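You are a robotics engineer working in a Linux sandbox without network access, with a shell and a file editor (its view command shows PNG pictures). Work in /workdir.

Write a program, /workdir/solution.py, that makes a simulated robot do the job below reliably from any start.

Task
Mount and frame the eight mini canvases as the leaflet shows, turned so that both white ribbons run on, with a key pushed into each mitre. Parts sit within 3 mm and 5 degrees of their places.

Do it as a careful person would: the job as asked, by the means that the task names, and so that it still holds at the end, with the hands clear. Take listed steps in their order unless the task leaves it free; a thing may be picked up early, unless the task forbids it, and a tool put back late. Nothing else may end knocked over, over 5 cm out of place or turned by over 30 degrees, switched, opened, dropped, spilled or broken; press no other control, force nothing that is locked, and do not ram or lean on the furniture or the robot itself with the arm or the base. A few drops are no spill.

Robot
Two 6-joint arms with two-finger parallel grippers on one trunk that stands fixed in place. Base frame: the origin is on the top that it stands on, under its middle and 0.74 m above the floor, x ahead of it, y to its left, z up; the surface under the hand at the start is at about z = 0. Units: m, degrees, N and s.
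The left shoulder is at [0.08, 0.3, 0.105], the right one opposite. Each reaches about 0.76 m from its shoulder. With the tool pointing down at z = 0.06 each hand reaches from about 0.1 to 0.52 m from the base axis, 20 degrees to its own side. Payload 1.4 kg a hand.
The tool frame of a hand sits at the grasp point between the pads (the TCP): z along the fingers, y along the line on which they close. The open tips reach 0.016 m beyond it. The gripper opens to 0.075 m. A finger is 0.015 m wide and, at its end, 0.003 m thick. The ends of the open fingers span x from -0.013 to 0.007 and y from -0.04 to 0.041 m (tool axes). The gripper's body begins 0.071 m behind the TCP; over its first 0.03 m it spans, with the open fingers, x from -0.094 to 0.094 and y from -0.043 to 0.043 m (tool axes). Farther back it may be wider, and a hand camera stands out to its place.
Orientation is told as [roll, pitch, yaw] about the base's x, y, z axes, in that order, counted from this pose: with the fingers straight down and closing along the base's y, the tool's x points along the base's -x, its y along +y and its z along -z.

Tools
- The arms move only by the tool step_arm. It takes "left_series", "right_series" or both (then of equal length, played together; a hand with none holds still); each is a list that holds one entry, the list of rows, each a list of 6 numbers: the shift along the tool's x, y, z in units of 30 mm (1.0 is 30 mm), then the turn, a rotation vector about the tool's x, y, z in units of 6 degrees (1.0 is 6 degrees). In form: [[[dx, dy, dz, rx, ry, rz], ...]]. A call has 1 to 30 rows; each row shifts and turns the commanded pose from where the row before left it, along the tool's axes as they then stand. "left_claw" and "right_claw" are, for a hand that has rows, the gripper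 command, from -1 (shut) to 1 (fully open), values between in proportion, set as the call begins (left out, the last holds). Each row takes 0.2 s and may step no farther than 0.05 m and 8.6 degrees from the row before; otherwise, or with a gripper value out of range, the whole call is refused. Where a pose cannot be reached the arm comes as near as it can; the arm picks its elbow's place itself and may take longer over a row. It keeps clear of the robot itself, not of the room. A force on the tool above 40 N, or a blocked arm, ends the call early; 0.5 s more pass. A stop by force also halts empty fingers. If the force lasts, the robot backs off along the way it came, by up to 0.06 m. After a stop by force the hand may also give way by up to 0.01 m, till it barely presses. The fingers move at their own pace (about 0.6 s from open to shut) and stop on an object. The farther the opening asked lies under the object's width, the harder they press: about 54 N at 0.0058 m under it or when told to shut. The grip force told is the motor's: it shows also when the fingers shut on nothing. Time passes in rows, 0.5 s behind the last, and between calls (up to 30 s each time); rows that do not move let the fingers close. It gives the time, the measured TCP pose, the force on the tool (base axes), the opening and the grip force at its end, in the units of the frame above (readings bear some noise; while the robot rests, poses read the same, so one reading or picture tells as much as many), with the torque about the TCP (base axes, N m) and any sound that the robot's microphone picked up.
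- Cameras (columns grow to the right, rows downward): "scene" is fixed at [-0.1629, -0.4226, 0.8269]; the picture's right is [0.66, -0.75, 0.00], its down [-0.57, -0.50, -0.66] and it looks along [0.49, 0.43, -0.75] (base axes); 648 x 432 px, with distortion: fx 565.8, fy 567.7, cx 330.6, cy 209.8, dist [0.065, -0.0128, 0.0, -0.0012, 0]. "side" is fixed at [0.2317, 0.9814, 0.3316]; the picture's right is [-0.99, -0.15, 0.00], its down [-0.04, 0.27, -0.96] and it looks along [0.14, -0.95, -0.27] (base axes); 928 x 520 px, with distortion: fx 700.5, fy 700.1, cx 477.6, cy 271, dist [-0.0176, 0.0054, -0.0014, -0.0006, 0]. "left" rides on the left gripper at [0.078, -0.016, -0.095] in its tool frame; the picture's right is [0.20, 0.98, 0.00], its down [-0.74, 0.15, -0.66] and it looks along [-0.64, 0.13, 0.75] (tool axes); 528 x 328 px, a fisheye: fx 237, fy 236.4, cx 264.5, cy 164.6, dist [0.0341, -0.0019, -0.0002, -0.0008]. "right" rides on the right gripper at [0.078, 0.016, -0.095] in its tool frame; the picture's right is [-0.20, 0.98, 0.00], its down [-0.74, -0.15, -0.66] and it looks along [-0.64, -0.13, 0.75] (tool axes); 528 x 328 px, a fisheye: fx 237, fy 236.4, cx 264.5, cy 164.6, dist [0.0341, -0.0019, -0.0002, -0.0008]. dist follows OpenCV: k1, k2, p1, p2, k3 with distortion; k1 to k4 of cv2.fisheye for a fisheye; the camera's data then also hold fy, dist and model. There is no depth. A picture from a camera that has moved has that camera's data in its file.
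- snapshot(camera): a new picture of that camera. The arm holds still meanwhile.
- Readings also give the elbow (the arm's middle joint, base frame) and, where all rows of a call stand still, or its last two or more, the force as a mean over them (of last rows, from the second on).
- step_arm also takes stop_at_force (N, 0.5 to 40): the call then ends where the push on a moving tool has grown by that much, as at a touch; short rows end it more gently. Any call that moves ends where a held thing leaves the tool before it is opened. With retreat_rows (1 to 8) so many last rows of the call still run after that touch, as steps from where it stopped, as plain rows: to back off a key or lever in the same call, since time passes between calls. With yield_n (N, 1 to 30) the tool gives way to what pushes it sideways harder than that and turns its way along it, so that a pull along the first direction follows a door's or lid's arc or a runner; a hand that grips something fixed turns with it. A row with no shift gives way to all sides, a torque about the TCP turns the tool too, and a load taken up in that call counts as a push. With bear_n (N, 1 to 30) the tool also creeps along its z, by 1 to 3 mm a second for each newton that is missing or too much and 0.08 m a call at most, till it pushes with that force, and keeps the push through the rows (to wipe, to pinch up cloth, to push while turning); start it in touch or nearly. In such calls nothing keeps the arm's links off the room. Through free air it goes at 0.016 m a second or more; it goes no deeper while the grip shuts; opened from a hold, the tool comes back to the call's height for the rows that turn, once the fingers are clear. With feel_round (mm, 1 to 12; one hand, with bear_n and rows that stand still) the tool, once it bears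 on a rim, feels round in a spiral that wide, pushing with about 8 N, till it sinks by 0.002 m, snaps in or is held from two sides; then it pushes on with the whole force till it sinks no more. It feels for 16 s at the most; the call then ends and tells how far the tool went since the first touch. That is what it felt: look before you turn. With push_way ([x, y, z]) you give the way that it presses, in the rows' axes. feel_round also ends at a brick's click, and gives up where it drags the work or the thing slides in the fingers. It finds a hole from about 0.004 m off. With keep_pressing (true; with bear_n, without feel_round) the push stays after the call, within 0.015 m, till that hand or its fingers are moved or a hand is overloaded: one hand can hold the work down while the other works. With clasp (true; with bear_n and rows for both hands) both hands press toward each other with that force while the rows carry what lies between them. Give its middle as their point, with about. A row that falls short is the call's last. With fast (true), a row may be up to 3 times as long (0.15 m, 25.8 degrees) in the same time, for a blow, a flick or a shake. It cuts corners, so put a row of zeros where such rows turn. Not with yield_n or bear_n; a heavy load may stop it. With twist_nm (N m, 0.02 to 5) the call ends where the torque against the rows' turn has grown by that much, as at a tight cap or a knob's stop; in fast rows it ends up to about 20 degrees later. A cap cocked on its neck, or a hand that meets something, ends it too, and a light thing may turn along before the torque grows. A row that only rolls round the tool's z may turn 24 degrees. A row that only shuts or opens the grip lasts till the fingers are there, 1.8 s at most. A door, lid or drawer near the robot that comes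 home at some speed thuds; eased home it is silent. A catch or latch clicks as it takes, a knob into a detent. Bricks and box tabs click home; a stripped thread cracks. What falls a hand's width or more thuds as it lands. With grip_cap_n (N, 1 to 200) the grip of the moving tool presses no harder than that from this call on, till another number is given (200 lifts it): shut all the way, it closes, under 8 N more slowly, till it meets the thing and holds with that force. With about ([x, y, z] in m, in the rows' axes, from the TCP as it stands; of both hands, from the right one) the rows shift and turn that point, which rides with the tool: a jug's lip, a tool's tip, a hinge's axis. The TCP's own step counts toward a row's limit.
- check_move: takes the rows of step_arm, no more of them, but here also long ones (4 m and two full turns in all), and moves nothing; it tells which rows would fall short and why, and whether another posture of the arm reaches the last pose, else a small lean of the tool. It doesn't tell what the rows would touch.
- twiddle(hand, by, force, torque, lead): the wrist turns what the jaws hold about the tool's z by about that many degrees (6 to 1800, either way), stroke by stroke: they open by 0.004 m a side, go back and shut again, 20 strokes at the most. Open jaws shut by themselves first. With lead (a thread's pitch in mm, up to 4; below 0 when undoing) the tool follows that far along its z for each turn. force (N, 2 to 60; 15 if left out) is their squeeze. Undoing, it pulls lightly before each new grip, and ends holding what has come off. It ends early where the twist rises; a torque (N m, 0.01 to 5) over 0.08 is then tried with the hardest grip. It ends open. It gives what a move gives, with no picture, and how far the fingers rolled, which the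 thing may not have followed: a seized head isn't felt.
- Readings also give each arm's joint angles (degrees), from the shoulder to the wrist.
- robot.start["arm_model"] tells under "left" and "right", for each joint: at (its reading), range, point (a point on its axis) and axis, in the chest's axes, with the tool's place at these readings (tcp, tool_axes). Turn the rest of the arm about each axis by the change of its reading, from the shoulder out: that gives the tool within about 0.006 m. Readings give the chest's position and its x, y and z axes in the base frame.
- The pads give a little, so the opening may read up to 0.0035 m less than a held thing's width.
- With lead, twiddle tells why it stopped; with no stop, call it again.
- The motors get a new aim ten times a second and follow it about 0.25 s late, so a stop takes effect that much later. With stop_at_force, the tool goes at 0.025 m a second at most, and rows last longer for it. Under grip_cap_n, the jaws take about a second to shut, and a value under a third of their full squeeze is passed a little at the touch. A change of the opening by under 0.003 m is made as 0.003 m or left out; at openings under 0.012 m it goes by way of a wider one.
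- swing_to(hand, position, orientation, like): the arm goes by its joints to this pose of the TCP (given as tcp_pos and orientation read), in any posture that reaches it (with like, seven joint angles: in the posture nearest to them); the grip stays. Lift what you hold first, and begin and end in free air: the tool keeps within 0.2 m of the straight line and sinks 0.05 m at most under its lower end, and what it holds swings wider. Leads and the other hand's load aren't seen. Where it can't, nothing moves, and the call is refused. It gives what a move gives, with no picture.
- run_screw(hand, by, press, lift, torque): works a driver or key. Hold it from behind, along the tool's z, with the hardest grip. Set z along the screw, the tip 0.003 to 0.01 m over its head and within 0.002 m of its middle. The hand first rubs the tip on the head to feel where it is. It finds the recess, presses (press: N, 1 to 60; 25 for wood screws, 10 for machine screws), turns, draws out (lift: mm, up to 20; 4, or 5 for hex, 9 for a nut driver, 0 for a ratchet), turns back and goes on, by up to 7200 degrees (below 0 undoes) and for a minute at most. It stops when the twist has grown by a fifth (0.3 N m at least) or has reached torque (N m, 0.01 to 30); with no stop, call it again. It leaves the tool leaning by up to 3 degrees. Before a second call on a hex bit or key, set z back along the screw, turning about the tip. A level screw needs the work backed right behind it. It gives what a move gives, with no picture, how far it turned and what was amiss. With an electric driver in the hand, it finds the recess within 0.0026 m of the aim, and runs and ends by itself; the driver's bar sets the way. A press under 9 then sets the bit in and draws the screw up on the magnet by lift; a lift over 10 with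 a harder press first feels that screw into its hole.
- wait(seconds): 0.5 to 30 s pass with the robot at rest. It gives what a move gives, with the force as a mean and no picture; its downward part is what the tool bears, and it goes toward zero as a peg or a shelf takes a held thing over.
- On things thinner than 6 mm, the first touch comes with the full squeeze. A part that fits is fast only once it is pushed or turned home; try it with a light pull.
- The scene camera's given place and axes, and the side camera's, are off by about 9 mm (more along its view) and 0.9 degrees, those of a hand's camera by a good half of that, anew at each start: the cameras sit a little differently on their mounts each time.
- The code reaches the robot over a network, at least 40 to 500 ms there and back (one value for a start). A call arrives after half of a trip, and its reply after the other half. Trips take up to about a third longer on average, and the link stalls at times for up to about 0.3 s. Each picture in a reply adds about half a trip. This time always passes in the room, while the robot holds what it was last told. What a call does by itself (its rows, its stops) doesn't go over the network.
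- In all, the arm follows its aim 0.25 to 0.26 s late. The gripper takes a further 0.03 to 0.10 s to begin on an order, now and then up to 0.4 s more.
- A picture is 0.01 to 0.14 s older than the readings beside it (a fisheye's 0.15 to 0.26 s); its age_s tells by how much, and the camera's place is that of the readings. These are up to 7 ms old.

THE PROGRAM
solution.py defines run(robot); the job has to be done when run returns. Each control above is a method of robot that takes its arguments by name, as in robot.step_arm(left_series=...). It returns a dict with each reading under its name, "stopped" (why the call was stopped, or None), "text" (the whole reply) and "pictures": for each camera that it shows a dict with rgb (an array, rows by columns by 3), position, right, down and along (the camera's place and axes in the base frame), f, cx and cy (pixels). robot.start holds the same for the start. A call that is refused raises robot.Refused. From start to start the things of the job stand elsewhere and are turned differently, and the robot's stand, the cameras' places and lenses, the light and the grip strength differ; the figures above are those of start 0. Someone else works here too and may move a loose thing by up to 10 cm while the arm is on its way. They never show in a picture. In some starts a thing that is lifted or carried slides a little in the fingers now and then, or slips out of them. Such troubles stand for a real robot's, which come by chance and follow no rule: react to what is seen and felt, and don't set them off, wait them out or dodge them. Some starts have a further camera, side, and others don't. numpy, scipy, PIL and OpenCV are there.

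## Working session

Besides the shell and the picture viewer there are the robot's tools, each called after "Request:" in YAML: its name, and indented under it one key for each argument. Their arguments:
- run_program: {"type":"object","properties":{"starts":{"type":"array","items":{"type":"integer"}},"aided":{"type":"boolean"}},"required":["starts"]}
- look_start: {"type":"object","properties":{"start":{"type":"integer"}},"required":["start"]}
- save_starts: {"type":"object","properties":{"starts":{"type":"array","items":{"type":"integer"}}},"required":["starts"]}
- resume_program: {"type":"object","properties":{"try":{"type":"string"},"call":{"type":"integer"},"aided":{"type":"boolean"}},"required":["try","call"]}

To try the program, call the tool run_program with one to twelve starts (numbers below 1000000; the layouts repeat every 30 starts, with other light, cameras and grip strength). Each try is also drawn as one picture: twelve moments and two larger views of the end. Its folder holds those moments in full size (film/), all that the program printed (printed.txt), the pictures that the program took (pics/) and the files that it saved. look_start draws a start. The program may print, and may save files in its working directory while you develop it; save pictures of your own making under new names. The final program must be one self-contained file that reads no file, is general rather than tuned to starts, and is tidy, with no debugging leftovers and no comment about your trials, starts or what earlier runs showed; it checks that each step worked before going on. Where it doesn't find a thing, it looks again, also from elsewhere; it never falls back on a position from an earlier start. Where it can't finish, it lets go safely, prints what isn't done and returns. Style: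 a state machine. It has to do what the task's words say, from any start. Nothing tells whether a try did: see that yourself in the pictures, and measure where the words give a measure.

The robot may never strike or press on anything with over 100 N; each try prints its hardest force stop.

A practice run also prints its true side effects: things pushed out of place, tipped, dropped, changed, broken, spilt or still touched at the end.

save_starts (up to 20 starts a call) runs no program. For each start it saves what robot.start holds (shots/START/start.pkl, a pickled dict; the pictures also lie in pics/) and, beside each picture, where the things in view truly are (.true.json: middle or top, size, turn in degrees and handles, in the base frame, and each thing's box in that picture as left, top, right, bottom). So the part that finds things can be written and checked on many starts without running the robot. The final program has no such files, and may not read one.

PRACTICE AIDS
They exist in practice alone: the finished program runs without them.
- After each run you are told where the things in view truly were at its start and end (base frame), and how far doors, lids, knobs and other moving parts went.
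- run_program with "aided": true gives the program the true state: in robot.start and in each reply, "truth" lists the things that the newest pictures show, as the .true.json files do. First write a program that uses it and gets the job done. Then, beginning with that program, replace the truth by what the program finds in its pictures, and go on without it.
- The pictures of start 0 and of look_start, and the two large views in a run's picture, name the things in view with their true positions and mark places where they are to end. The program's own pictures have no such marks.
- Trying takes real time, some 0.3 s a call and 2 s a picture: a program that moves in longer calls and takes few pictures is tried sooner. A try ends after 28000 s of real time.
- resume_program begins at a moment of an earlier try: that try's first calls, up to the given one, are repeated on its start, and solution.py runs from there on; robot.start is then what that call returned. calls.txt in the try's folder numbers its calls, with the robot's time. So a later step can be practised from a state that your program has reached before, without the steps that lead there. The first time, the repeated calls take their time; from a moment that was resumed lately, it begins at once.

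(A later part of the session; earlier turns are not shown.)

```bash
cd /workdir; sed -n 420,960p solution.py
```

```text
class Outline:
    """The edges of a shape that should show in a picture, each with its step in colour."""

    def __init__(self, picture, shape, T, others):
        seen = inv(picture.pose) @ T
        points, tangents = apply(seen, shape.points), shape.tangents @ seen[:3, :3].T
        pixels = picture.project(points)
        along = picture.project(points + 1e-4 * tangents) - pixels
        things = [(shape, T)] + list(others)
        distance = np.linalg.norm(points, axis=1)
        length = np.linalg.norm(along, axis=1) / 1e-4 * distance
        keep = np.flatnonzero(picture.inside(pixels) & (length > 0.25 * picture.focal[0]) & (points[:, 2] > 0))
        depth, _ = look_along(picture.pose, unit(points[keep]), things)
        keep = keep[depth > distance[keep] - 0.6 * MM]
        normals = unit(along[keep])[:, ::-1] * (1, -1)
        across = pixels[keep, None] + PROFILE[:, None] * normals[:, None]
        _, colours = look_along(picture.pose, picture.rays(across.reshape(-1, 2)), things)
        colours = colours.reshape(len(keep), len(PROFILE), 3)
        middle = len(PROFILE) // 2
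        step = colours[:, middle] - colours[:, middle - 1]
        hue = unit(step + CHROMA * (step - step.mean(1, keepdims=True)))
        steps = np.einsum("npc,nc->np", np.diff(colours, axis=1), hue)
        fine = np.linspace(-2, 2, 41)
        blurred = steps @ np.exp(-0.5 * ((PROFILE[1:, None] - 0.25 - fine) / 1.15) ** 2)
        bias = fine[blurred.argmax(1)]
        good = (np.linalg.norm(step, axis=1) > 12) & (abs(bias) < 1.5) & (blurred.max(1) > 10)
        self.picture, self.index = picture, keep[good]
        self.points, self.landmarks = shape.points[self.index], np.isin(self.index, shape.landmarks)
        self.normals, self.hue, self.bias = normals[good], hue[good], bias[good]
        self.strength = blurred.max(1)[good]
        self.noise = 0.35 + 0.6 * abs(self.bias) + 6 / self.strength

    def place(self, T):
        """The edges' pixels with the shape at T, and their rates (6, edges, 2) under small motions."""
        seen = inv(self.picture.pose) @ T
        moved = apply(seen, self.points) + 1e-5 * np.vstack([np.zeros(3), seen[:3, :3].T])[:, None]
        pixels = self.picture.project(moved)
        rates = (pixels[1:] - pixels[0]) / 1e-5
        turns = np.cross(self.points.T[:, :, None], rates, axis=0)
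        return pixels[0], np.concatenate([rates, turns])

    def scores(self, pixels, blur):
        """How well the picture shows each edge at (trials, edges, 2) pixels, from about 0 to 1."""
        dx, dy = (self.picture.sample(pixels, g) for g in self.picture.slope(blur))
        weights = (self.hue / (0.6 * self.strength + 5)[:, None]).astype(np.float32)
        step = np.einsum("tnc,nc->tn", dx, weights * self.normals[:, :1].astype(np.float32))
        step += np.einsum("tnc,nc->tn", dy, weights * self.normals[:, 1:].astype(np.float32))
        return np.clip(step, -0.3, 1)

    def search(self, pixels, reach):
        """The offset of the best edge near each pixel, and whether there is one."""
        offsets = np.arange(-reach - 2, reach + 2.1, 0.5)
        across = pixels[:, None] + offsets[:, None] * self.normals[:, None]
        aside = self.normals[:, None, ::-1] * (1, -1)
        colours = sum(self.picture.sample(across + s * aside) for s in (-1, 0, 1)) / 3
        values = np.einsum("npc,nc->np", colours, self.hue)
        rise = (values[:, 3:] + values[:, 2:-1] - values[:, 1:-2] - values[:, :-3]) * 1.3
        places = offsets[2:-3] + 0.25
        left, mid, right = rise[:, :-2], rise[:, 1:-1], rise[:, 2:]
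        worth = np.minimum(mid / self.strength[:, None], 0.8)
        worth *= np.exp(-0.5 * ((places - self.bias[:, None]) / reach) ** 2)
        worth[(mid < left) | (mid < right)] = -1
        rows, best = np.arange(len(pixels)), worth.argmax(1)
        left, mid, right = left[rows, best], mid[rows, best], right[rows, best]
        fraction = np.clip((left - right) / np.minimum(left - 2 * mid + right, -1e-6), -1, 1)
        found = (worth[rows, best] > 0) & (mid > np.maximum(5, 0.2 * self.strength))
        before, after = (np.einsum("nc,nc->n", colours[rows, best + i], abs(self.hue)) + 1 for i in (0, 5))
        contrast = abs(after - before) / (after + before) * self.hue.sum(1) / abs(self.hue).sum(1)
        return places[best] + 0.25 * fraction - self.bias + GLARE * contrast, found


class Fit:
    """Brings shapes onto a picture's edges.

    `bodies` are (shape, guessed pose) pairs and `covariance` is that of their small motions,
    each in its own axes. `others` only hide things. `motion` is the result, `shares` tell
    how much of each outline was found and `counts` how many edge points that is.
    """

    def __init__(self, picture, bodies, covariance, others=()):
        self.picture, self.bodies, self.others = picture, bodies, list(others)
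        self.covariance = covariance
        self.motion = np.zeros(6 * len(bodies))
        self.information = np.zeros_like(covariance)
        self.shares, self.counts = np.zeros(len(bodies)), np.zeros(len(bodies), int)
        self.errors = {}
        self.trace()
        if self.outlines:
            self.seek()
            for reaches in ((4, 2.5), (1.5, 1.5)):
                self.trace()
                for reach in reaches:
                    self.refine(reach)

    def pose(self, i=0):
        return self.bodies[i][1] @ from_vector(self.motion[6 * i:6 * i + 6])

    def trace(self):
        placed = [(shape, self.pose(i)) for i, (shape, _) in enumerate(self.bodies)]
        outlines = {i: Outline(self.picture, *body, placed[:i] + placed[i + 1:] + self.others)
                    for i, body in enumerate(placed)}
        self.outlines = {i: outline for i, outline in outlines.items() if len(outline.points) >= 5}

    def seek(self):
        """Where the guess may be many pixels off, tries random motions, from coarse to fine."""
        placed = {i: outline.place(self.pose(i)) for i, outline in self.outlines.items()}
        values, axes = np.linalg.eigh(self.covariance)
        root = axes * np.sqrt(np.maximum(values, 0))
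        rates = {i: np.einsum("kj,knc->jnc", root[6 * i:6 * i + 6], placed[i][1]) for i in placed}
        width = np.sqrt(np.median(np.concatenate([(r ** 2).sum((0, 2)) for r in rates.values()])))
        total = sum(len(outline.points) for outline in self.outlines.values())
        chance, best, scale = np.random.default_rng(0), np.zeros((1, len(root))), 1.2
        while width * scale > 1.6:
            blur = min((1.5, 2.5, 4, 6), key=lambda b: abs(b - 0.4 * width * scale))
            n = int(np.clip(60 * width * scale, 200, 1200))
            trials = best[chance.integers(len(best), size=n)] + scale * chance.normal(size=(n, len(root)))
            trials[:len(best)] = best
            scores = sum(outline.scores(placed[i][0] + np.tensordot(trials, rates[i], 1), blur).sum(1)
                         for i, outline in self.outlines.items()) / total
            best, scale = trials[np.argsort(-scores)[:5]], 0.42 * scale
        self.motion = root @ best[0]

    def refine(self, reach):
        edges = {}
        for i, outline in self.outlines.items():
            pixels, rates = outline.place(self.pose(i))
            offsets, found = outline.search(pixels, reach)
            slopes = np.einsum("knc,nc->nk", rates, outline.normals)
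            edges[i] = offsets + slopes @ self.motion[6 * i:6 * i + 6], slopes, found
        for scale in (reach, reach / 1.5, reach / 2):
            self.information, pull = np.zeros_like(self.covariance), np.zeros_like(self.motion)
            for i, (targets, slopes, found) in edges.items():
                block = slice(6 * i, 6 * i + 6)
                misses = targets - slopes @ self.motion[block]
                weights = 0.5 * found / self.outlines[i].noise ** 2 / (1 + (misses / (0.7 * scale)) ** 2) ** 2
                self.information[block, block] = slopes.T @ (slopes * weights[:, None])
                pull[block] = slopes.T @ (weights * targets)
            identity = np.eye(len(pull))
            self.motion = np.linalg.solve(self.covariance @ self.information + identity, self.covariance @ pull)
        self.shares[:], self.counts[:] = 0, 0
        for i, (targets, slopes, found) in edges.items():
            self.errors[i] = np.where(found, targets - slopes @ self.motion[6 * i:6 * i + 6], 9.0)
            matched, landmarks = abs(self.errors[i]) < 1.0, self.outlines[i].landmarks
            self.counts[i] = matched.sum()
            self.shares[i] = min(matched.mean(), 1.4 * matched[landmarks].mean() if landmarks.sum() > 5 else 1)


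# --------------------------------------------------------------------------------------
# The kit and the hand as solid models. A part's origin is the middle of its underside
# --------------------------------------------------------------------------------------

BOARD_HALF, BOARD_TOP = (0.095, 0.160), 0.014
JIG_HALF, JIG_TOP, CLEAT_TOP, CLEAT_WIDTH = (0.1063, 0.1712), 0.0053, 0.0126, 0.0098
PLINTH_HALF, PLINTH_TOP, BLOCK_HALF, BLOCK_TOP = 0.021, 0.0223, 0.0161, 0.0293
DOWEL_RADIUS, DOWEL_TOP = 0.004, 0.031
BLOCK_PITCH = 0.065
BLOCKS = BLOCK_PITCH * np.array(list(itertools.product((0.5, -0.5), (1.5, 0.5, -0.5, -1.5))))
DOWELS = [(a * x, b * y) for x, y in ((0.0825, 0.090), (0.035, 0.1475)) for a in (1, -1) for b in (1, -1)]
FRAME_HALF = (0.0825, 0.1475)  # to the bars' middle lines
BAR_MITRE = {"long bar": 0.147, "short bar": 0.082}  # from a bar's middle to that of a mitre
BAR_HALF_WIDTH, BAR_HEIGHT, MITRE_GAP, HOLE_RADIUS = 0.01292, 0.01985, 0.00013, 0.00456
BAR_HALF_LENGTH = {"long bar": 0.160, "short bar": 0.095}
BAR_HOLE = {"long bar": 0.090, "short bar": 0.035}
SLOT_INSET = 0.00405  # from the middle of a mitre toward the frame's inside
SLOT_HALF, SLOT_WAIST, SLOT_FLOOR = (0.0122, 0.0070), 0.0037, 0.010
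CANVAS_HALF, CANVAS_HEIGHT, CANVAS_SEAT = 0.0248, 0.0154, 0.022
KEY_HALF, KEY_WAIST, KEY_HEIGHT = (0.01187, 0.0064), 0.0035, 0.0178

# The leaflet leans back behind the board (board's axes). Where it stands along that plane has to be seen.
LEAFLET_PLANE, LEAFLET_HALF, LEAFLET_LENGTH = shift(0.227) @ turn(1, 30 * DEG), 0.21, 0.306
LEAFLET_PLACES = np.arange(-0.15, 0.1, 0.004)

# The leaflet's picture, seen from the robot: the far row, then the near one, from left to right.
# With each colour, how far its ribbon runs off the canvas's x axis at one edge, the middle and the other edge (mm).
RIBBONS = {"purple": (-17, -6, 8), "blue": (15, 15, 11), "teal": (2, -12, -16), "green": (-15, -7, 7),
           "pink": (-15, -10, 3), "red": (13, 14, 13), "orange": (4, -10, -15), "yellow": (-14, -4, 10)}
COLOURS = list(RIBBONS)

# Cross-sections of a finger: height, front edge, back edge, inner face, outer face (tool axes).
FINGER = np.array([(16, 7, -4.4, 0.2, 2.76), (6.2, 6.9, -13.5, 0.06, 4.57), (-11, 7, -28.8, 0.94, 7.56),
                   (-43, 7, -58, 2.96, 20.9), (-64, 7, -62, 3.5, 24)]) * MM
FINGER_TIP = 0.016
FULL_OPENING = 0.075


def seats(kind, colour=None):
    """The places, in the board's axes, that such a part may take."""
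    if kind == "canvas":
        return [flat(*BLOCKS[COLOURS.index(colour)], -90 * DEG, CANVAS_SEAT)]
    if kind == "long bar":
        return [flat(a * FRAME_HALF[0], 0, -a * 90 * DEG, BOARD_TOP) for a in (1, -1)]
    if kind == "short bar":
        return [flat(0, b * FRAME_HALF[1], (1 - b) * 90 * DEG, BOARD_TOP) for b in (1, -1)]
    x, y = np.add(FRAME_HALF, (BAR_MITRE["short bar"], BAR_MITRE["long bar"])) / 2 - SLOT_INSET * np.sqrt(0.5)
    return [flat(a * x, b * y, -a * b * 45 * DEG + flip, BOARD_TOP + SLOT_FLOOR)
            for a in (1, -1) for b in (1, -1) for flip in (0, np.pi)]


@functools.cache
def board_shape():
    shape = Shape()
    shape.prism(rectangle(*BOARD_HALF), JIG_TOP, BOARD_TOP, "board")
    shape.ring(rectangle(*BOARD_HALF), BOARD_TOP, 8 * MM)
    for x, y in BLOCKS:
        shape.prism(rectangle(PLINTH_HALF, PLINTH_HALF, x, y), BOARD_TOP, PLINTH_TOP, "board", 14 * MM)
        shape.prism(rectangle(BLOCK_HALF, BLOCK_HALF, x, y), PLINTH_TOP, BLOCK_TOP, "pale", 8 * MM)
    for x, y in DOWELS:
        shape.prism(circle(DOWEL_RADIUS, x, y), BOARD_TOP, DOWEL_TOP - MM, "dowel")
        shape.ring(circle(DOWEL_RADIUS, x, y), BOARD_TOP, 5 * MM)
        shape.uprights(circle(DOWEL_RADIUS, x, y), BOARD_TOP, DOWEL_TOP - MM, 5 * MM)
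    shape.prism(rectangle(*JIG_HALF), 0, JIG_TOP, "pale", 30 * MM)
    half = CLEAT_WIDTH / 2
    for a in (1, -1):
        for cleat in (rectangle(half, 0.120, a * (JIG_HALF[0] - half)),
                      rectangle(0.060, half, 0, a * (JIG_HALF[1] - half))):
            shape.prism(cleat, JIG_TOP, CLEAT_TOP, "pale")
            shape.ring(cleat, CLEAT_TOP, 25 * MM)
    return shape


@functools.cache
def bar_shape(kind):
    """A mitred bar along x, with its outer edge at +y, two holes and half a slot in each mitre."""
    shape, width = Shape(), BAR_HALF_WIDTH
    along, inward = unit(np.array([1.0, 1.0])), unit(np.array([-1.0, 1.0]))
    middle = np.array([BAR_MITRE[kind], 0])
    face, slot = middle + MITRE_GAP * inward, middle - SLOT_INSET * along
    neck, back = slot + MITRE_GAP * inward, slot + SLOT_HALF[0] * inward
    end = np.array([(face[0] - face[1] - width, -width), neck - SLOT_WAIST * along, back - SLOT_HALF[1] * along,
                    back + SLOT_HALF[1] * along, neck + SLOT_WAIST * along, (face[0] - face[1] + width, width)])
    plain = end[2, 0]
    shape.prism(rectangle(plain, width), 0, BAR_HEIGHT, "bar")
    for sign in (1, -1):
        for piece in ([(plain, -width), *end[:3]], [end[2], end[3], (end[3, 0], width), (plain, width)],
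                      [*end[3:], (end[3, 0], width)]):
            shape.prism(np.array(piece) * (sign, 1), 0, BAR_HEIGHT, "bar")
        shape.prism(end[1:5] * (sign, 1), 0, SLOT_FLOOR, "bar")
        corners = end * (sign, 1)
        for a, b in itertools.pairwise(corners):
            shape.edge((*a, BAR_HEIGHT), (*b, BAR_HEIGHT), 2 * MM)
        shape.edge((*corners[0], 0), (*corners[-1], 0), 4 * MM)
        shape.uprights(corners[[0, -1]], 0, BAR_HEIGHT, 4 * MM)
        hole = circle(HOLE_RADIUS, sign * BAR_HOLE[kind])
        shape.prism(hole, -0.01 * MM, BAR_HEIGHT + 0.01 * MM, "hole")
        for z in (0, BAR_HEIGHT):
            shape.ring(hole, z, 5 * MM)
    for (x, y), z in itertools.product(end[[0, -1]], (0, BAR_HEIGHT)):
        shape.edge((-x, y, z), (x, y, z), 6 * MM)
    shape.landmarks = np.flatnonzero(np.hypot(abs(shape.points[:, 0]) - BAR_HOLE[kind], shape.points[:, 1]) < 0.006)
    return shape


@functools.cache
def canvas_shape(colour):
    shape = Shape()
    shape.prism(rectangle(CANVAS_HALF, CANVAS_HALF), 0, CANVAS_HEIGHT, colour, 4 * MM)
    shape.prism(rectangle(CANVAS_HALF, CANVAS_HALF), -0.01 * MM, 0, "pale")
    return shape


@functools.cache
def key_shape():
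    shape, (x, y) = Shape(), KEY_HALF
    outline = np.array([(x, y), (0, KEY_WAIST), (-x, y), (-x, -y), (0, -KEY_WAIST), (x, -y)])
    shape.prism(outline[[0, 1, 4, 5]], 0, KEY_HEIGHT, "key")
    shape.prism(outline[1:5], 0, KEY_HEIGHT, "key")
    shape.ring(outline, 0, 2.5 * MM)
    shape.ring(outline, KEY_HEIGHT, 2.5 * MM)
    shape.uprights(outline, 0, KEY_HEIGHT, 3 * MM)
    return shape


@functools.cache
def part_model(kind, colour, roll):
    """A part that has rolled about its length by so many quarter turns.

    Gives its shape, its size (half length, half width, height), and where its upright axes have gone.
    """
    if kind == "canvas":
        shape, (x, y, height) = canvas_shape(colour), (CANVAS_HALF, CANVAS_HALF, CANVAS_HEIGHT)
    elif kind == "key":
        shape, (x, y, height) = key_shape(), (*KEY_HALF, KEY_HEIGHT)
    else:
        shape, (x, y, height) = bar_shape(kind), (BAR_HALF_LENGTH[kind], BAR_HALF_WIDTH, BAR_HEIGHT)
    size = (x, height / 2, 2 * y) if roll % 2 else (x, y, height)
    axes = shift(z=size[2] / 2) @ turn(0, roll * np.pi / 2) @ shift(z=-height / 2)
    return shape.moved(axes), size, axes


@functools.cache
def shade_shape():
    """The floor of a slot, as it looks under a key."""
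    shape = Shape()
    shape.prism(rectangle(0.016, 0.012), 0, 0.2 * MM, "shade")
    return shape


@functools.cache
def hand_shape(opening):
    shape = Shape()
    for sign in (1, -1):
        levels = np.array([[(front, inner, z), (front, outer, z), (back, outer, z), (back, inner, z)]
                           for z, front, back, inner, outer in FINGER])
        levels = (levels + (0, opening / 2, 0)) * (1, sign, 1)
        for lower, upper in itertools.pairwise(levels):
            shape.solid(np.vstack([lower, upper]), "finger")
        for level, corner in itertools.product(range(3), (0, 1, 3)):
            shape.edge(levels[level, corner], levels[level + 1, corner], 3 * MM if level else 2 * MM)
        shape.edge(levels[0, 0], levels[0, 1], 0.7 * MM)
    shape.solid(list(itertools.product((-0.094, 0.009), (-0.065, 0.065), (-0.058, -0.075))), "finger")
    return shape


# --------------------------------------------------------------------------------------
# An arm: where its tool truly is, and how to drive its soft, sticky joints
# --------------------------------------------------------------------------------------

BACKLASH = np.array([0.17, 0.07, 0.04, 0.07, 0.14, 0.08]) * DEG
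FLEX = np.array([0, 0.06, 0, 0.35, 0.8, 0]) * DEG  # beyond the encoders, per N m
DRIFT = spread(0.45, 0.11)  # what the calibration leaves over; it changes with the posture
NUDGE_YIELD = np.array([0.8, 1.0, 1.0, 0.8, 0.65, 0.9])  # how much of a push beyond the friction is followed
READING_NOISE = spread(0.08, 0.06)
ROW_SHIFT, ROW_TURN = 0.048, 8.3 * DEG
PAD_GIVE = 0.0006  # by how much the opening reads under the width of what is held
ARRIVAL = 0.025  # how far from its goal a move through free air may end


class Interrupted(Exception):
    """A move was stopped or refused."""


class NoWay(Interrupted):
    """No clear way to a place was found; nothing has moved."""


class Arm:
    """`q` are the joints as read, `command` those that the motors were last told.

    The true tool pose follows from the readings by the calibration `state`: joint offsets,
    then small motions of the arm's foot, of the tool, and a drift that fades as the arm moves.
    """

    def __init__(self, robot, name, belief):
        self.robot, self.name, self.belief = robot, name, belief
        self.side = 1 if name == "left" else -1
        self.state = np.zeros(24)
        self.state[[8, 10, 12, 14, 16]] = -1.8 * MM, -1.0 * DEG, -1.1 * MM, -1.3 * MM, -0.2 * DEG
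        self.slack = np.zeros(6)
        self.trailing, self.breakaway = np.ones((2, 6)), np.ones((2, 6))
        self.read(robot.start)
        self.command = self.q
        self.load = None
        self.nominal_mount = inv(forward(self.q, self.side)) @ Picture(robot.start["pictures"][name]).pose
        self.mount = self.nominal_mount
        prior = block_diag(np.diag((np.array([0.5, 0.4, 0.4, 3, 1.6, 2.6]) * DEG) ** 2),
                           spread((5, 5, 2.5), (0.2, 0.35, 0.01)), spread(0.4, 0.15), DRIFT)
        tie = np.eye(24)
        tie[6:9, :6] = -jacobian(self.q, self.side)[:3]
        belief.add(self, tie @ prior @ tie.T)

    def read(self, reply):
        rotation = Rotation.from_euler("xyz", reply[self.name + "_orientation"], degrees=True).as_matrix()
        told = np.delete(reply[self.name + "_joint angles"], 2) * DEG
        T = forward(told, self.side)
        gap = np.r_[reply[self.name + "_tcp_pos"] - T[:3, 3], to_vector(pose(rotation=rotation) @ DOWN @ inv(T))[3:]]
        rates = jacobian(told, self.side)
        self.q = told + rates.T @ np.linalg.solve(rates @ rates.T + READING_NOISE / (0.04 * DEG) ** 2, gap)
        self.opening, self.squeeze = reply[self.name + "_grip_width"], reply[self.name + "_gripper_force"]
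        self.force = np.array(reply[self.name + "_ft_force"])

    def finger_gap(self):
        return max(self.opening, 0) + PAD_GIVE * (self.load is not None)

    def has_dropped(self):
        return self.load is not None and self.opening < 0.004

    # Calibration

    def correct(self, change):
        self.state += change

    def foot(self):
        return pose(shoulder(self.side)) @ from_vector(self.state[6:12]) @ pose(-shoulder(self.side))

    def bend(self, q):
        return self.state[:6] + self.slack + FLEX * weight_torques(q, self.side)

    def tool(self, q=None):
        """The true tool pose at these readings (the present ones if none are given)."""
        q = self.q if q is None else q
        return self.foot() @ forward(q + self.bend(q), self.side) @ from_vector(self.state[12:18] + self.state[18:])

    def joints(self, T):
        """The readings at which the tool is truly at T (..., 4, 4)."""
        q = backward(inv(self.foot()) @ T @ inv(from_vector(self.state[12:18] + self.state[18:])), self.side)
        return q - self.bend(q - self.state[:6])

    def camera(self, q=None):
        return self.tool(q) @ self.mount

    def sensitivity(self):
        """How the tool moves, in its own axes, with each number of the calibration."""
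        T = self.tool()
        to_tool = block_diag(T[:3, :3].T, T[:3, :3].T)
        return np.hstack([to_tool @ jacobian(self.q + self.state[:6], self.side),
                          carry_over(inv(T) @ pose(shoulder(self.side))), np.eye(6), np.eye(6)])

    # Driving

    def friction(self, q):
        """How far each joint trails its command."""
        band = np.tile(np.array([0.42, 0.35, 1.15, 1.3, 1.05, 0.88]) * DEG, np.shape(q)[:-1] + (1,))
        band[..., 1] += 0.14 * DEG * abs(weight_torques(q, self.side)[..., 1])
        return band

    def send(self, commands, opening=None, **options):
        """Plays joint commands, one a row; steps that are too long take several rows."""
        rows, before = [], self.q
        for start, end in itertools.pairwise([self.command, *commands]):
            step = to_vector(inv(forward(start, self.side)) @ forward(end, self.side))
            n = int(max(np.linalg.norm(step[:3]) / ROW_SHIFT, np.linalg.norm(step[3:]) / ROW_TURN)) + 1
            for a, b in itertools.pairwise(np.linspace(start, end, n + 1)):
                step = to_vector(inv(forward(a, self.side)) @ forward(b, self.side))
                rows.append(np.r_[step[:3] / 0.03, step[3:] / (6 * DEG)].tolist())
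        if opening is not None:
            options[self.name + "_claw"] = float(min(2 * opening / FULL_OPENING - 1, 1))
        for first in range(0, len(rows), 30):
            try:
                reply = self.robot.step_arm(**{self.name + "_series": [rows[first:first + 30]]}, **options)
            except self.robot.Refused as refusal:
                self.resume()
                raise Interrupted(str(refusal)) from refusal
            self.read(reply)
            if reply["stopped"] or "out of reach" in reply["text"] or self.has_dropped():
                self.moved(before)
                self.resume()
                raise Interrupted(reply["stopped"] or "the arm fell short or lost its load")
        self.command = commands[-1]
        self.moved(before)

    def moved(self, before):
        travel, drift = self.q - before, slice(self.block.stop - 6, self.block.stop)
        slack, self.slack = self.slack, np.clip(self.slack - travel, -BACKLASH, BACKLASH)
        kept = 0.97 * np.exp(-np.linalg.norm(travel) / (40 * DEG))
        self.state[18:] *= kept
        self.belief.fade(drift, kept, DRIFT)
        play = self.sensitivity()[:, :6] * np.minimum(0.4 * abs(travel) + 0.2 * abs(self.slack - slack), 0.4 * BACKLASH)
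        self.belief.covariance[drift, drift] += play @ play.T

    def follow(self, waypoints, pace=1.0, opening=None, free=True):
        """Goes through joint waypoints, each joint's command leading by its friction, and eases to a stop."""
        path = np.array([self.q, *waypoints])
        if np.isnan(path).any():
            raise NoWay
        tools = forward(path, self.side)
        shifts = np.linalg.norm(np.diff(tools[:, :3, 3], axis=0), axis=1) / 0.036
        turns = abs(np.diff(path, axis=0) / (np.array([6, 5, 6, 6, 6, 7.4]) * DEG)).max(1)
        rows = np.r_[0, np.cumsum(np.maximum(shifts, turns) / pace + 1e-6)]
        times = np.linspace(0, 1, int(np.ceil(rows[-1] * 1.15)) + 2)[1:]
        ramp = min(0.5, 2.0 / len(times))
        progress = np.where(times < 1 - ramp, times, 1 - ramp / 2 - (1 - times) ** 2 / (2 * ramp)) / (1 - ramp / 2)
        path = np.stack([np.interp(progress * rows[-1], rows, joint) for joint in path.T], 1)
        lead, slack, leads = np.zeros(6), self.slack, []
        for step in np.diff(np.vstack([self.q, path]), axis=0):
            lead = np.clip(lead + step / (0.2 * DEG), -1, 1)
            slack = np.clip(slack - step, -BACKLASH, BACKLASH)
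            leads.append(lead)
        band = self.friction(path)
        commands = path + leads * band * np.where(np.array(leads) > 0, *self.trailing)
        commands = np.clip(commands, JOINT_LOW + 0.3 * DEG, JOINT_HIGH - 0.3 * DEG)
        self.send([*commands, commands[-1]], opening)
        self.slack = slack
        if free and np.linalg.norm((forward(self.q, self.side) - tools[-1])[:3, 3]) > ARRIVAL:
            self.resume()
            raise Interrupted("something is in the way")
        if free:
            for way, sign in enumerate((1, -1)):
                trailed = np.clip(sign * (self.command - self.q) / band[-1], 0.3, 1.8)
                self.trailing[way] += 0.25 * (lead * sign == 1) * (trailed - self.trailing[way])

    def nudge(self, change):
        """Moves joints by a fraction of their friction, with a short push; it learns how hard that has to be."""
        before, band, signs = self.q, self.friction(self.q), np.sign(change)
        push = signs * (band * np.where(change > 0, *self.breakaway) + abs(change) / NUDGE_YIELD)
        self.send([before, before + push, before + push, before])
        missing = signs * (change - (self.q - before)) / NUDGE_YIELD / band
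        for way, sign in enumerate((1, -1)):
            self.breakaway[way] += (signs == sign) * np.clip(0.5 * missing, -0.08, 0.12)
        self.breakaway = np.clip(self.breakaway, 0.6, 1.7)

    def line(self, T, start=None):
        """Joint waypoints along the straight way to the true tool pose T."""
        start = self.tool() if start is None else start
        step = to_vector(inv(start) @ T)
        n = int(np.linalg.norm(step[:3]) / 0.008 + np.linalg.norm(step[3:]) / (5 * DEG)) + 1
        return self.joints(np.array([start @ from_vector(step * (i + 1) / n) for i in range(n)]))

    def glide(self, T, pace=0.5, opening=None, free=True):
        self.follow(self.line(T), pace, opening, free)

    def set_fingers(self, opening):
        """Moves the fingers while the joints rest without strain."""
        self.send([self.q] * 3, opening)

    def shut(self, force):
        """Shuts the fingers and waits till they press, also where the part turns between them meanwhile."""
        for _ in range(4):
            with contextlib.suppress(Interrupted):
                self.send([self.q] * 3, 0, grip_cap_n=force)
            if self.squeeze > 6:
                break

    def resume(self):
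        """Sets the motors' command, which is not told and which rows only add to, to where the arm is."""
        T, self.command = forward(self.q, self.side), self.q
        angles = Rotation.from_matrix((T @ DOWN)[:3, :3]).as_euler("xyz", degrees=True)
        with contextlib.suppress(self.robot.Refused):
            self.read(self.robot.swing_to(hand=self.name, position=T[:3, 3].tolist(), orientation=angles.tolist()))
            self.moved(self.command)


# --------------------------------------------------------------------------------------
# What is known of the arms, the cameras and the things, in one Kalman filter
# --------------------------------------------------------------------------------------

class Belief:
    """The joint covariance of all members. A member has a `block` and can `correct` itself."""

    def __init__(self):
        self.covariance = np.zeros((0, 0))
        self.members = []

    def add(self, member, covariance):
        member.block = slice(len(self.covariance), len(self.covariance) + len(covariance))
        self.covariance = block_diag(self.covariance, covariance)
        self.members.append(member)

    def fade(self, block, kept, covariance):
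        """Keeps that share of what is known of a block; the rest goes back to a prior."""
```

```bash
cd /workdir; sed -n 960,1480p solution.py
```

```text
        """Keeps that share of what is known of a block; the rest goes back to a prior."""
        self.covariance[block] *= kept
        self.covariance[:, block] *= kept
        self.covariance[block, block] += (1 - kept ** 2) * covariance

    def loosen(self, member, covariance):
        self.covariance[member.block, member.block] += covariance

    def jolt(self, bodies, covariance):
        """The bodies may have moved as one, about the first of them."""
        rates = np.zeros((len(self.covariance), 6))
        for body in bodies:
            rates[body.block] = carry_over(inv(body.pose) @ bodies[0].pose)
        self.covariance += rates @ covariance @ rates.T

    def derive(self, member, rates):
        """The member's error becomes `rates` times the errors of all."""
        change = np.eye(len(self.covariance))
        change[member.block] = rates
        self.covariance = change @ self.covariance @ change.T

    def update(self, rates, fit, firm=True):
        """Takes in a fit of motions that are `rates` times the errors of all."""
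        gain = np.linalg.solve(fit.covariance, rates @ self.covariance).T
        change = gain @ fit.motion
        for member in self.members:
            member.correct(change[member.block])
        if firm:
            left = np.linalg.solve(fit.covariance @ fit.information + np.eye(len(rates)), fit.covariance)
            self.covariance -= gain @ (fit.covariance - left) @ gain.T
            self.covariance = (self.covariance + self.covariance.T) / 2


class Body:
    """A thing or a fixed camera. Its `pose` is in the base frame, or in the tool's while it is held."""

    def __init__(self, belief, shape=None):
        self.belief, self.shape = belief, shape
        self.pose = self.holder = None
        belief.add(self, np.zeros((6, 6)))

    def correct(self, change):
        if self.pose is not None:
            self.pose = self.pose @ from_vector(change)

    def place(self):
        return self.holder.tool() @ self.pose if self.holder else self.pose

    def assume(self, T, covariance, anchor=None):
        """Forgets what was known: the body is at T, give or take, relative to an arm or body, if one is given."""
        self.pose, self.holder = T, None
        self.belief.derive(self, motion_rates(anchor, T) if anchor else 0)
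        self.belief.loosen(self, covariance)


def motion_rates(member, T):
    """How a frame T that rides on an arm's tool or on a body moves with the errors of all."""
    rates = np.zeros((6, len(member.belief.covariance)))
    if isinstance(member, Arm):
        rates[:, member.block] = carry_over(inv(T) @ member.tool()) @ member.sensitivity()
        return rates
    rates[:, member.block] = carry_over(inv(T) @ member.place())
    return rates + motion_rates(member.holder, T) if member.holder else rates


# --------------------------------------------------------------------------------------
# The scene: the board and the parts, followed with the hand cameras
# --------------------------------------------------------------------------------------

ON_TABLE = spread((0, 0, 0.2), (0.08, 0.08, 0))
MODEL_ERROR = spread(0.07, 0.05)


def lying(shift_mm, turn_deg):
    """The covariance of a thing that lies on the table."""
    return ON_TABLE + spread((shift_mm, shift_mm, 0), (0, 0, turn_deg))


def sight_line(part):
    """The direction from a held part to the hand's camera, in the part's axes."""
    return unit(apply(inv(part.pose), part.holder.mount[:3, 3]) - (0, 0, part.size[2] / 2))


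def model_error(body):
    """The size that a key seems to have changes too much with the light to tell its distance better than the grip."""
    distance = np.r_[0.005 * sight_line(body), 0, 0, 0] if body.holder and body.kind == "key" else np.zeros(6)
    return MODEL_ERROR + np.outer(distance, distance)


class Part(Body):
    """`seat` is its place in the board's axes, from the time that it has been put there.

    `roll` tells by how many quarter turns it lies off upright. Its shape, size and pose go by the face that is down.
    """

    def __init__(self, belief, kind, colour=None):
        super().__init__(belief)
        self.kind, self.colour, self.seat = kind, colour, None
        self.material = colour or kind.split()[-1]
        self.name = f"{colour} canvas" if colour else kind
        self.setbacks = self.detours = self.absences = self.doubts = 0
        self.lay(0)
        self.question()

    def question(self, votes=0):
        """A bar's ends have to be looked at till enough `votes` confirm how it lies, or no `looks` are left."""
        self.votes, self.looks = votes, 4 * (self.material == "bar")

    def lay(self, roll):
        self.roll = roll % (2 if self.kind == "key" else 4)
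        self.shape, self.size, self.upright_axes = part_model(self.kind, self.colour, self.roll)

    def turn_over(self):
        """Takes a bar to lie just as it does, but with its slots in the opposite face."""
        self.lay(2 - self.roll)
        self.turn_round(-self.votes)

    def turn_round(self, votes=0):
        """Takes a bar to lie where it does, but end for end."""
        self.pose, self.seat, self.votes = self.pose @ turn(2, np.pi), None, votes
        rates = np.eye(len(self.belief.covariance))[self.block]
        self.belief.derive(self, carry_over(turn(2, np.pi)) @ rates)

    def box(self, T=None):
        x, y, height = self.size
        return (self.place() if T is None else T) @ shift(z=height / 2), (x, y, height / 2)


class Scene:
    def __init__(self, robot):
        self.robot, self.belief = robot, Belief()
        self.arms = [Arm(robot, name, self.belief) for name in ("left", "right")]
        self.board = Body(self.belief, board_shape())
        self.leaflet_places = LEAFLET_PLACES
        self.parts = [Part(self.belief, "canvas", colour) for colour in COLOURS]
        self.parts += [Part(self.belief, kind) for kind in ["long bar"] * 2 + ["short bar"] * 2 + ["key"] * 4]

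    def other(self, arm):
        return self.arms[arm is self.arms[0]]

    def known(self):
        return [body for body in [self.board] + self.parts if body.pose is not None]

    def free_seats(self, part):
        """The seats that no other part has been put on or lies on."""
        board = self.board.pose
        taken = [(other.pose if other.seat is None else board @ other.seat)[:3, 3] for other in self.parts
                 if other.name == part.name and other is not part and other.pose is not None]
        return [seat for seat in seats(part.kind, part.colour)
                if all(np.linalg.norm((board @ seat)[:3, 3] - p) > 0.015 for p in taken)]

    def seat_under(self, part, shift_mm, turn_deg):
        """The seat that a part lies on, give or take so much, or None."""
        for seat in () if part.roll else self.free_seats(part):
            error = to_vector(inv(self.board.pose @ seat) @ part.pose)
            if np.linalg.norm(error[:3]) < shift_mm * MM and np.linalg.norm(error[3:]) < turn_deg * DEG:
                return seat
        return None

    def snapshot(self, arm):
        picture = Picture(self.robot.snapshot(camera=arm.name)["pictures"][arm.name])
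        picture.pose = arm.camera()
        return picture

    def find_mount(self, arm, picture):
        """Finds how the camera sits on the hand from the outline of the open fingers."""
        picture.pose = arm.nominal_mount
        lever = carry_over(arm.nominal_mount)
        fit = Fit(picture, [(hand_shape(FULL_OPENING), np.eye(4))], lever @ spread((3, 3, 6), 0.35) @ lever.T)
        if fit.shares[0] > 0.6:
            arm.mount = inv(fit.pose()) @ arm.nominal_mount
        return fit.shares[0] > 0.6

    def place_board(self, arm, picture, T, least):
        """Tells whether the picture shows the board near T. Its blocks repeat, so T may be a place or two off."""
        def fitted(guess):
            self.board.assume(guess, lying(15, 4))
            _, fit = self.match(arm, picture, [self.board])
            return fit.shares[0], flat(*fit.pose()[:2, 3], yaw_of(fit.pose()))

        for _ in range(2):
            steps = BLOCK_PITCH * np.array([(0, 0), (1, 0), (-1, 0), (0, 1), (0, -1)])
            _, T = max((fitted(T @ shift(*step)) for step in steps), key=lambda fit: fit[0])
        self.board.assume(T, lying(15, 4))
        if not self.observe(arm, picture, [self.board], least):
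            self.board.pose = None
        return self.board.pose is not None

    def hiding(self, arm, but=()):
        """What may hide things from this arm's camera."""
        things = [(hand_shape(round(arm.finger_gap(), 4)), arm.tool())]
        things += [(shade_shape(), T) for T in self.shaded_slots(arm)]
        return things + [(body.shape, body.place()) for body in self.known() if body not in but]

    def shaded_slots(self, arm):
        """The floors of the slots that this arm holds a key close over."""
        if not arm.load or arm.load.kind != "key":
            return []
        return [T for T in self.board.pose @ seats("key")[::2] if np.linalg.norm((arm.load.place() - T)[:3, 3]) < 0.025]

    def match(self, arm, picture, bodies):
        picture.pose = arm.camera()
        rates = np.vstack([motion_rates(body, body.place()) - motion_rates(arm, body.place()) for body in bodies])
        covariance = rates @ self.belief.covariance @ rates.T + block_diag(*map(model_error, bodies))
        return rates, Fit(picture, [(body.shape, body.place()) for body in bodies], covariance,
                          self.hiding(arm, bodies))

    def observe(self, arm, picture, bodies, least=0.45):
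        """Corrects the belief with those of the bodies that the picture shows, and returns them."""
        bodies, settled = list(bodies), False
        while bodies:
            rates, fit = self.match(arm, picture, bodies)
            shown = [body for body, share, count in zip(bodies, fit.shares, fit.counts) if share > least and count > 7]
            if not shown:
                break
            if len(shown) < len(fit.outlines):
                bodies = shown
                continue
            settled = settled or abs(fit.motion.reshape(-1, 6) / np.repeat((2 * MM, DEG), 3)).max() < 1
            self.belief.update(rates, fit, firm=settled)
            if settled:
                return shown
            settled = True
        return []

    def recheck(self, arm, picture, part, leeway):
        """Tells whether the part has plainly moved, by no more than the leeway; the belief then goes with it."""
        _, tight = self.match(arm, picture, [part])
        loose = Fit(picture, tight.bodies, tight.covariance + leeway, tight.others)
        doubt = tight.covariance + np.linalg.solve(loose.covariance @ loose.information + np.eye(6), loose.covariance)
        surprise = loose.motion @ np.linalg.solve(doubt, loose.motion)
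        moved = surprise > 30 and loose.counts[0] > 12 and loose.shares[0] > max(0.55, tight.shares[0] - 0.02)
        if moved:
            part.correct(loose.motion)
            self.belief.loosen(part, leeway / 4)
        return moved

    def nearby(self, arm, reach=0.24):
        """The known things near a hand's camera."""
        camera = arm.camera()[:3, 3]
        near = [part for part in self.parts if part.pose is not None
                and box_distance(camera[None], [part.box()])[0] < reach]
        return [self.board] + near


def box_distance(points, boxes):
    """How far each point is from the nearest of the (pose, half sizes) boxes."""
    frames, halves = np.array([T for T, _ in boxes]), np.array([half for _, half in boxes])
    local = points @ frames[:, :3, :3] - frames[:, None, :3, 3] @ frames[:, :3, :3]
    beyond = abs(local) - halves[:, None]
    return (np.sqrt((np.maximum(beyond, 0) ** 2).sum(-1)) + np.minimum(beyond.max(-1), 0)).min(0)


# --------------------------------------------------------------------------------------
# Planning: clearances, ways through the air, grips
# --------------------------------------------------------------------------------------

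PARKED = np.array([0, -30, 100, 70, 90, 0]) * DEG
PINCH = np.array([-0.001, 0, 0.011])  # the middle of the pads' ends, in the tool's axes
TIP_CORNERS = np.array([(x, 0, FINGER_TIP) for x in FINGER[0, 1:3]])
TIP_HEIGHT = {"canvas": 0.005, "long bar": 0.007, "short bar": 0.007, "key": 0.0105}
FETCH_HEIGHT = 0.005  # of the tips, on a key that is not taken by its ends
ROLLING_DEPTH = 0.009  # how far down the pads reach on a part that has to be rolled
PICK_GAPS, RELEASE_GAP = (0.008, 0.012, 0.016), 0.006  # how much wider than the part the fingers stand
PICK_HOVER, PLACE_HOVER = 0.05, 0.04
SPOT_HEIGHT = 0.003  # over the table, of the poses at which a part is planned to be set down
DRAG_LENGTH = 0.045
AIR_GAPS, TIGHT_GAP = (0.012, 0.006), 0.0012  # the second of the gaps on a way is the last resort
CHANCE = np.random.default_rng(0)

ARM_BALLS = {  # link: balls (x, y, z, radius) with some room to spare
    1: np.array([(0, 0, z, 0.05) for z in (0.06, 0.12, 0.18, 0.264)]),
    2: np.array([(-0.06, 0, z, 0.045) for z in (0.04, 0.11, 0.18, 0.245)]),
    3: np.array([(0, 0, 0.04, 0.045), (-0.05, 0, 0.074, 0.042), (-0.09, 0, 0.074, 0.042)]),
}
UPPER_ARM_GIRTH = (0, 0.066, 0.17), (0.037, 0.025, 0.025)  # its radius along its length, toward the hand


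@functools.cache
def hand_balls(opening, side):
    balls = [(x, y, -0.085, 0.032) for x in (-0.066, -0.043, -0.02) for y in (-0.035, 0.035)]
    balls += [(-0.044, 0, -0.13, 0.042), (-0.044, 0, -0.166, 0.042),
              (0.083, -0.017 * side, -0.101, 0.022), (0.035, -0.01 * side, -0.118, 0.018)]
    for z in (0.0148, 0.011, 0.006, -0.002, -0.011, -0.025, -0.043, -0.064):
        front, back, inner, outer = (np.interp(-z, -FINGER[:, 0], FINGER[:, i]) for i in range(1, 5))
        radius = (outer - inner) / 2
        balls += [(x, sign * (opening / 2 + inner + radius), z, radius)
                  for x in np.linspace(front - radius, (back if z > -0.06 else -0.094) + radius, 3) for sign in (1, -1)]
    return np.array(balls)


def load_balls(part, in_hand):
    """Points round a part that is held at this pose in the tool's axes."""
    x, y, height = part.size
    points = list(itertools.product(np.linspace(-x, x, 2 + int(x / 0.012)), (-y, y), (0, height)))
    return np.c_[apply(in_hand, points), np.zeros(len(points))]


def placed_balls(frames, hand):
    """The balls (postures, n, 4) of an arm whose hand is covered by the balls `hand`; these come last."""
    placed = []
    for link, balls in [*ARM_BALLS.items(), (6, hand)]:
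        centres = apply(frames[link], balls[:, :3])
        placed.append(np.concatenate([centres, np.broadcast_to(balls[:, 3:], (len(centres), len(balls), 1))], -1))
    return np.concatenate(placed, 1)


def arm_balls(arm, q, hand):
    return placed_balls([arm.foot() @ T for T in links(q + arm.bend(q), arm.side)[:6]] + [arm.tool(q)], hand)


def ball_gaps(a, b):
    return (np.linalg.norm(a[:, :, None, :3] - b[:, None, :, :3], axis=-1) - a[:, :, None, 3] - b[:, None, :, 3]
            ).min((1, 2))


def standing(x, y, half_x, half_y, height):
    return shift(x, y, height / 2), (half_x, half_y, height / 2)


def bench_boxes(scene):
    """What stands round the board: the walls, the leaflet and the neighbouring kit's leaflet.

    While the board's place is unknown, all beyond the space between the arms counts as taken.
    """
    if scene.board.pose is None:
        return [standing(0.99, 0, 0.5, 2, 0.12), standing(1.05, 0, 0.5, 2, 2),
                standing(0, -0.91, 2, 0.5, 2), standing(0, 0.91, 2, 0.5, 2)]
    boxes = [standing(0.925, 0, 0.5, 2, 2), standing(0, -1.11, 2, 0.5, 2)]
    for low, high in (scene.leaflet_places[[0, -1]] + (-LEAFLET_HALF, LEAFLET_HALF), (0.41, 1.0)):
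        y, half = (low + high) / 2, (high - low) / 2 + 0.003
        boxes += [(LEAFLET_PLANE @ shift(0.018, y, LEAFLET_LENGTH / 2), (0.02, half, LEAFLET_LENGTH / 2)),
                  standing(0.37, y, 0.06, half, 0.12), standing(0.33, y, 0.1, half, 0.005)]
    return [(scene.board.pose @ T, half) for T, half in boxes]


def board_boxes(board):
    """The board, and the trays of the neighbouring kit."""
    boxes = [standing(0, 0, *JIG_HALF, BOARD_TOP), standing(-0.042, 0.424, 0.058, 0.076, 0.013),
             standing(-0.041, 0.428, 0.049, 0.07, 0.032), standing(0.081, 0.423, 0.029, 0.075, 0.009),
             standing(0.085, 0.425, 0.022, 0.068, 0.026), standing(0.055, 0.63, 0.15, 0.095, 0.065)]
    boxes += [standing(x, y, 0.017, 0.017, BLOCK_TOP) for x, y in BLOCKS]
    boxes += [standing(x, y, 0.004, 0.004, DOWEL_TOP) for x, y in DOWELS]
    return [(board @ T, half) for T, half in boxes]


def robot_boxes():
    """The leaning mast with its foot, and the arms' feet, whose plates are as tall as the controller takes them."""
    boxes = [(shift(0.028) @ turn(1, -21 * DEG), (0.018, 0.016, 1)), standing(0, 0, 0.043, 0.043, 0.05)]
    return boxes + [standing(*shoulder(side)[:2], *size) for side in (1, -1)
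                    for size in ((0.033, 0.033, 0.13), (0.024, 0.095, 0.049))]


class Room:
    """What an arm has to keep clear of. With `parked`, the other arm is taken to be out of the way."""

    def __init__(self, scene, arm, without=(), parked=False):
        self.arm, other = arm, scene.other(arm)
        self.table = 0.0 if arm.load else 0.002  # a part may sit deeper in the fingers than was meant
        self.robot, self.tall = robot_boxes(), bench_boxes(scene)
        self.plates = [standing(*shoulder(side)[:2], 0.038, 0.1, 0.055) for side in (1, -1)]
        self.low = [part.box() for part in scene.parts if part.pose is not None and not part.holder
                    and part not in without]
        if scene.board.pose is not None:
            self.low += board_boxes(scene.board.pose)
        body = hand_balls(FULL_OPENING, other.side)
        self.other = arm_balls(other, (PARKED if parked else other.q)[None], np.vstack([body[:10], body[10::7]]))

    def gaps(self, q, opening):
        """The least clearance at each of the postures q."""
        return self.each_gap(q, hand_balls(round(opening, 3), self.arm.side)).min(1)

    def each_gap(self, q, hand):
        """For each posture, the clearances from the table, low things, tall ones, the other arm and the robot itself.

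        The table, whose height is sure, may come nearer than other things; the robot itself has to stay farther off.
        """
        balls = arm_balls(self.arm, q, hand)
        centres, radii = balls[..., :3].reshape(-1, 3), balls[..., 3].ravel()
        heights, from_low = centres[:, 2] - radii, np.ones(len(radii))
        low = heights < 0.08
        if low.any():
            from_low[low] = box_distance(centres[low], self.low + self.plates) - radii[low]
        gaps = np.array([6 * (heights - self.table), from_low, box_distance(centres, self.tall) - radii])
        gaps = gaps.reshape(3, len(q), -1).min(2).T
        return np.c_[gaps, ball_gaps(balls, self.other) - 0.01, self.own_gaps(q, hand) / 3]

    def own_gaps(self, q, hand):
        """How far the forearm and the hand are from where the controller, going by its readings, would stop them."""
        frames = links(q, self.arm.side)
        balls = placed_balls(frames, hand)[:, 4:]
        local = (balls[..., :3] - frames[1][:, None, :3, 3]) @ frames[1][:, :3, :3]
        along = np.clip(local[..., 2], 0, 0.17)
        upper_arm = np.linalg.norm(local - along[..., None] * (0, 0, 1), axis=-1) - np.interp(along, *UPPER_ARM_GIRTH)
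        body = box_distance(balls[..., :3].reshape(-1, 3), self.robot).reshape(len(q), -1)
        return (np.minimum(upper_arm - 0.009, body - 0.016) - balls[..., 3]).min(1)

    def is_free(self, path, hand, gap):
        """Whether a way through joint waypoints is clear by the gap and keeps above the things on the table.

        Only near its ends may it pass things as closely as it does there.
        """
        steps = [np.linspace(a, b, int(abs((b - a) * (1, 1, 1, 0.6, 0.5, 0.4)).max() / (1.6 * DEG)) + 2)
                 for a, b in itertools.pairwise(path)]
        q = np.vstack(steps)
        balls = arm_balls(self.arm, q, hand)
        heights = (balls[..., 2] - balls[..., 3]).min(1)
        if heights.min() < min(0.045, heights[0], heights[-1]) - 0.002:
            return False
        away = np.linalg.norm(balls[:, None, -1, :3] - balls[[0, -1], -1, :3], axis=-1)
        least = (self.each_gap(q[[0, -1]], hand) - 0.001 + 0.06 * np.maximum(away - 0.05, 0)[..., None]).min(1)
        least = np.minimum(least, gap)
        return all((self.each_gap(q[first::4], hand) >= least[first::4]).all() for first in range(min(4, len(q))))

    def way(self, start, goal, opening, load):
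        """Joint waypoints from start to goal, or None."""
        def raised(q, angle):
            return q - np.array([0, 1, 0, -0.6, 0, 0]) * angle * DEG

        def length(path):
            return np.linalg.norm(np.diff(path, axis=0) * (1, 1, 0.8, 0.5, 0.5, 0.4), axis=1).sum()

        hand = np.vstack([hand_balls(round(opening, 3), self.arm.side), load])
        middle = (start + goal) / 2
        paths = [[], *([raised(middle, a)] for a in (5, 12)), *([raised(start, a), raised(goal, a)] for a in (6, 14))]
        for _ in range(250):
            ends = np.array([start, goal])
            if CHANCE.random() < 0.4:
                ends = start + np.sort(CHANCE.uniform(-0.3, 1.3, (2, 6)).clip(0, 1), 0) * (goal - start)
            ends += CHANCE.random((2, 1)) ** 1.5 * (PARKED - ends) * (0, 1, 1, 1, 1, 0)
            ends += CHANCE.random() * CHANCE.normal(size=(2, 6)) * np.array([20, 10, 13, 13, 8, 33]) * DEG
            paths.append(list(ends) if CHANCE.random() < 0.6 else [ends.mean(0)])
        paths = [np.array([start, *np.clip(np.reshape(vias, (-1, 6)), JOINT_LOW + 3 * DEG, JOINT_HIGH - 3 * DEG), goal])
                 for vias in paths]
        paths.sort(key=length)
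        return next((path[1:] for gap in AIR_GAPS for path in paths if self.is_free(path, hand, gap)), None)


def strain(q, elbow):
    """How awkward postures are: infinite beyond the arm's limits, small in the middle of them.

    Toward full stretch the true `elbow` angle parts from its reading, till the calibration no longer holds.
    """
    margin = np.minimum(q - JOINT_LOW, JOINT_HIGH - q).min(-1)
    bend, apart = np.minimum(q[..., 2], elbow) - np.arctan2(FOREARM_DROP, FOREARM), abs(q[..., 2] - elbow)
    cost = (np.maximum(0, 1 - margin / (12 * DEG)) ** 2 + 3 * np.maximum(0, 1 - bend / (55 * DEG)) ** 2
            + np.maximum(0, apart / (4 * DEG) - 3) ** 2
            + 0.5 * ((q[..., 4] - np.pi / 2) / (45 * DEG)) ** 2 + 0.1 * (q[..., 1] / (60 * DEG)) ** 2)
    return np.where((margin > 2.5 * DEG) & (bend > 10 * DEG) & (apart < 18 * DEG), cost, np.inf)


@functools.cache
def grips(kind, height, rolled, awkward):
    """Tool poses in a part's axes, and what speaks against each.

    Skew and leaning ones only serve to fetch a part. `awkward` adds those for parts that are hard to get at.
    """
    yaws = {"canvas": [a + b for a in (0, 90, 180, 270) for b in (0, -12, 12, -24, 24)],
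            "key": range(0, 360, 15)}.get(kind, (0, 180))
    offsets = {"canvas": {0: 0, 0.016: 1.0}, "key": {0: 0},
               "long bar": {0.025: 0, 0.045: 0.3, 0: 0.5, 0.065: 0.8, -0.025: 1.0, -0.05: 1.5, 0.105: 4, -0.09: 4},
               "short bar": {0: 0, 0.02: 0.3, -0.02: 0.2, 0.045: 2}}[kind]
    odd_stances = {}  # the lean and the tips' height
    if awkward:
        offsets |= {"canvas": {0.020: 3.5}, "key": {0.005: 0.7, -0.005: 0.7}}.get(kind, {})
        leans = (0, 8, -8) if kind == "canvas" else (0, 11, -11, 22, -22)
        odd_stances = {(lean, 0.5 * height): 0.5 + 0.08 * abs(lean) for lean in leans} | {(0, height - 0.004): 2.0}
    pitches = (0, -10, -20, -32, -42, 10, 20, 28, 36, 43, 48) + awkward * (-5, -15, -26, -37, 51)
    poses, costs = [], []
    for yaw, pitch, offset in itertools.product(yaws, pitches, offsets):
        skew, tilted = abs(wrap(yaw, 90)), DOWN @ turn(1, -pitch * DEG)
        if skew > 20 and offset:
            continue
        x, z = apply(tilted, PINCH)[0], apply(tilted, TIP_CORNERS)[:, 2].min()
        upright = FETCH_HEIGHT if kind == "key" and yaw % 180 != 90 else TIP_HEIGHT[kind]
        for (lean, tip), cost in (odd_stances | {(0, height - ROLLING_DEPTH if rolled else upright): 0}).items():
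            poses.append(turn(2, yaw * DEG) @ shift(-x - offset, 0, tip) @ turn(0, lean * DEG) @ shift(z=-z) @ tilted)
            costs.append(offsets[offset] + cost + (pitch / 30) ** 2 + (skew > 0) * (0.6 + 0.02 * min(skew, 24)))
    return np.array(poses), np.array(costs)


@functools.cache
def touches(size):
    """Tool poses in a part's axes at which the tips stand on its top, near the rim."""
    poses, spots = [], np.array(list(itertools.product((-1, 0, 1), repeat=2))) * np.subtract(size[:2], 0.004)
    for spot, yaw, pitch in itertools.product(spots, range(0, 360, 30), (0, 15, -15, 30, -30, 45)):
        tilted = DOWN @ turn(1, -pitch * DEG)
        lowest = min(apply(tilted, TIP_CORNERS), key=lambda corner: corner[2])
        poses.append(flat(*spot, yaw * DEG, size[2]) @ shift(*-lowest) @ tilted)
    return np.array(poses)


def grip_width(part, grip):
    return abs(grip[..., :3, 1]) @ (np.array(part.size) * (2, 2, 1))


def is_square(part, grip):
    """Whether the pads lie on the faces by which the part is put on."""
    faces = {"canvas": [0, 1], "key": [0]}.get(part.kind, [1])
    return abs(grip[..., faces, 1]).max(-1) > np.cos(5 * DEG)


def pick_poses(tool):
    """From the hover down to the grip, along the fingers."""
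    return tool[..., None, :, :] @ np.array([shift(z=-PICK_HOVER * share) for share in (1, 0.3, 0)])


def place_poses(tool):
    """From the hover straight down to the place."""
    return np.array([shift(z=PLACE_HOVER * share) for share in (1, 0.3, 0)]) @ tool[..., None, :, :]


def lies_flat(T):
    """Whether a part at this pose lies on the table itself."""
    return tilt_of(T) < 8 * DEG and T[2, 3] < 0.004


# An arm takes a part with a grip (a tool pose in the part's axes) and puts it at a goal. That is
# one of the part's seats or, with `seat` None, a free spot on the table.
Carry = collections.namedtuple("Carry", "cost arm grip goal seat")
```

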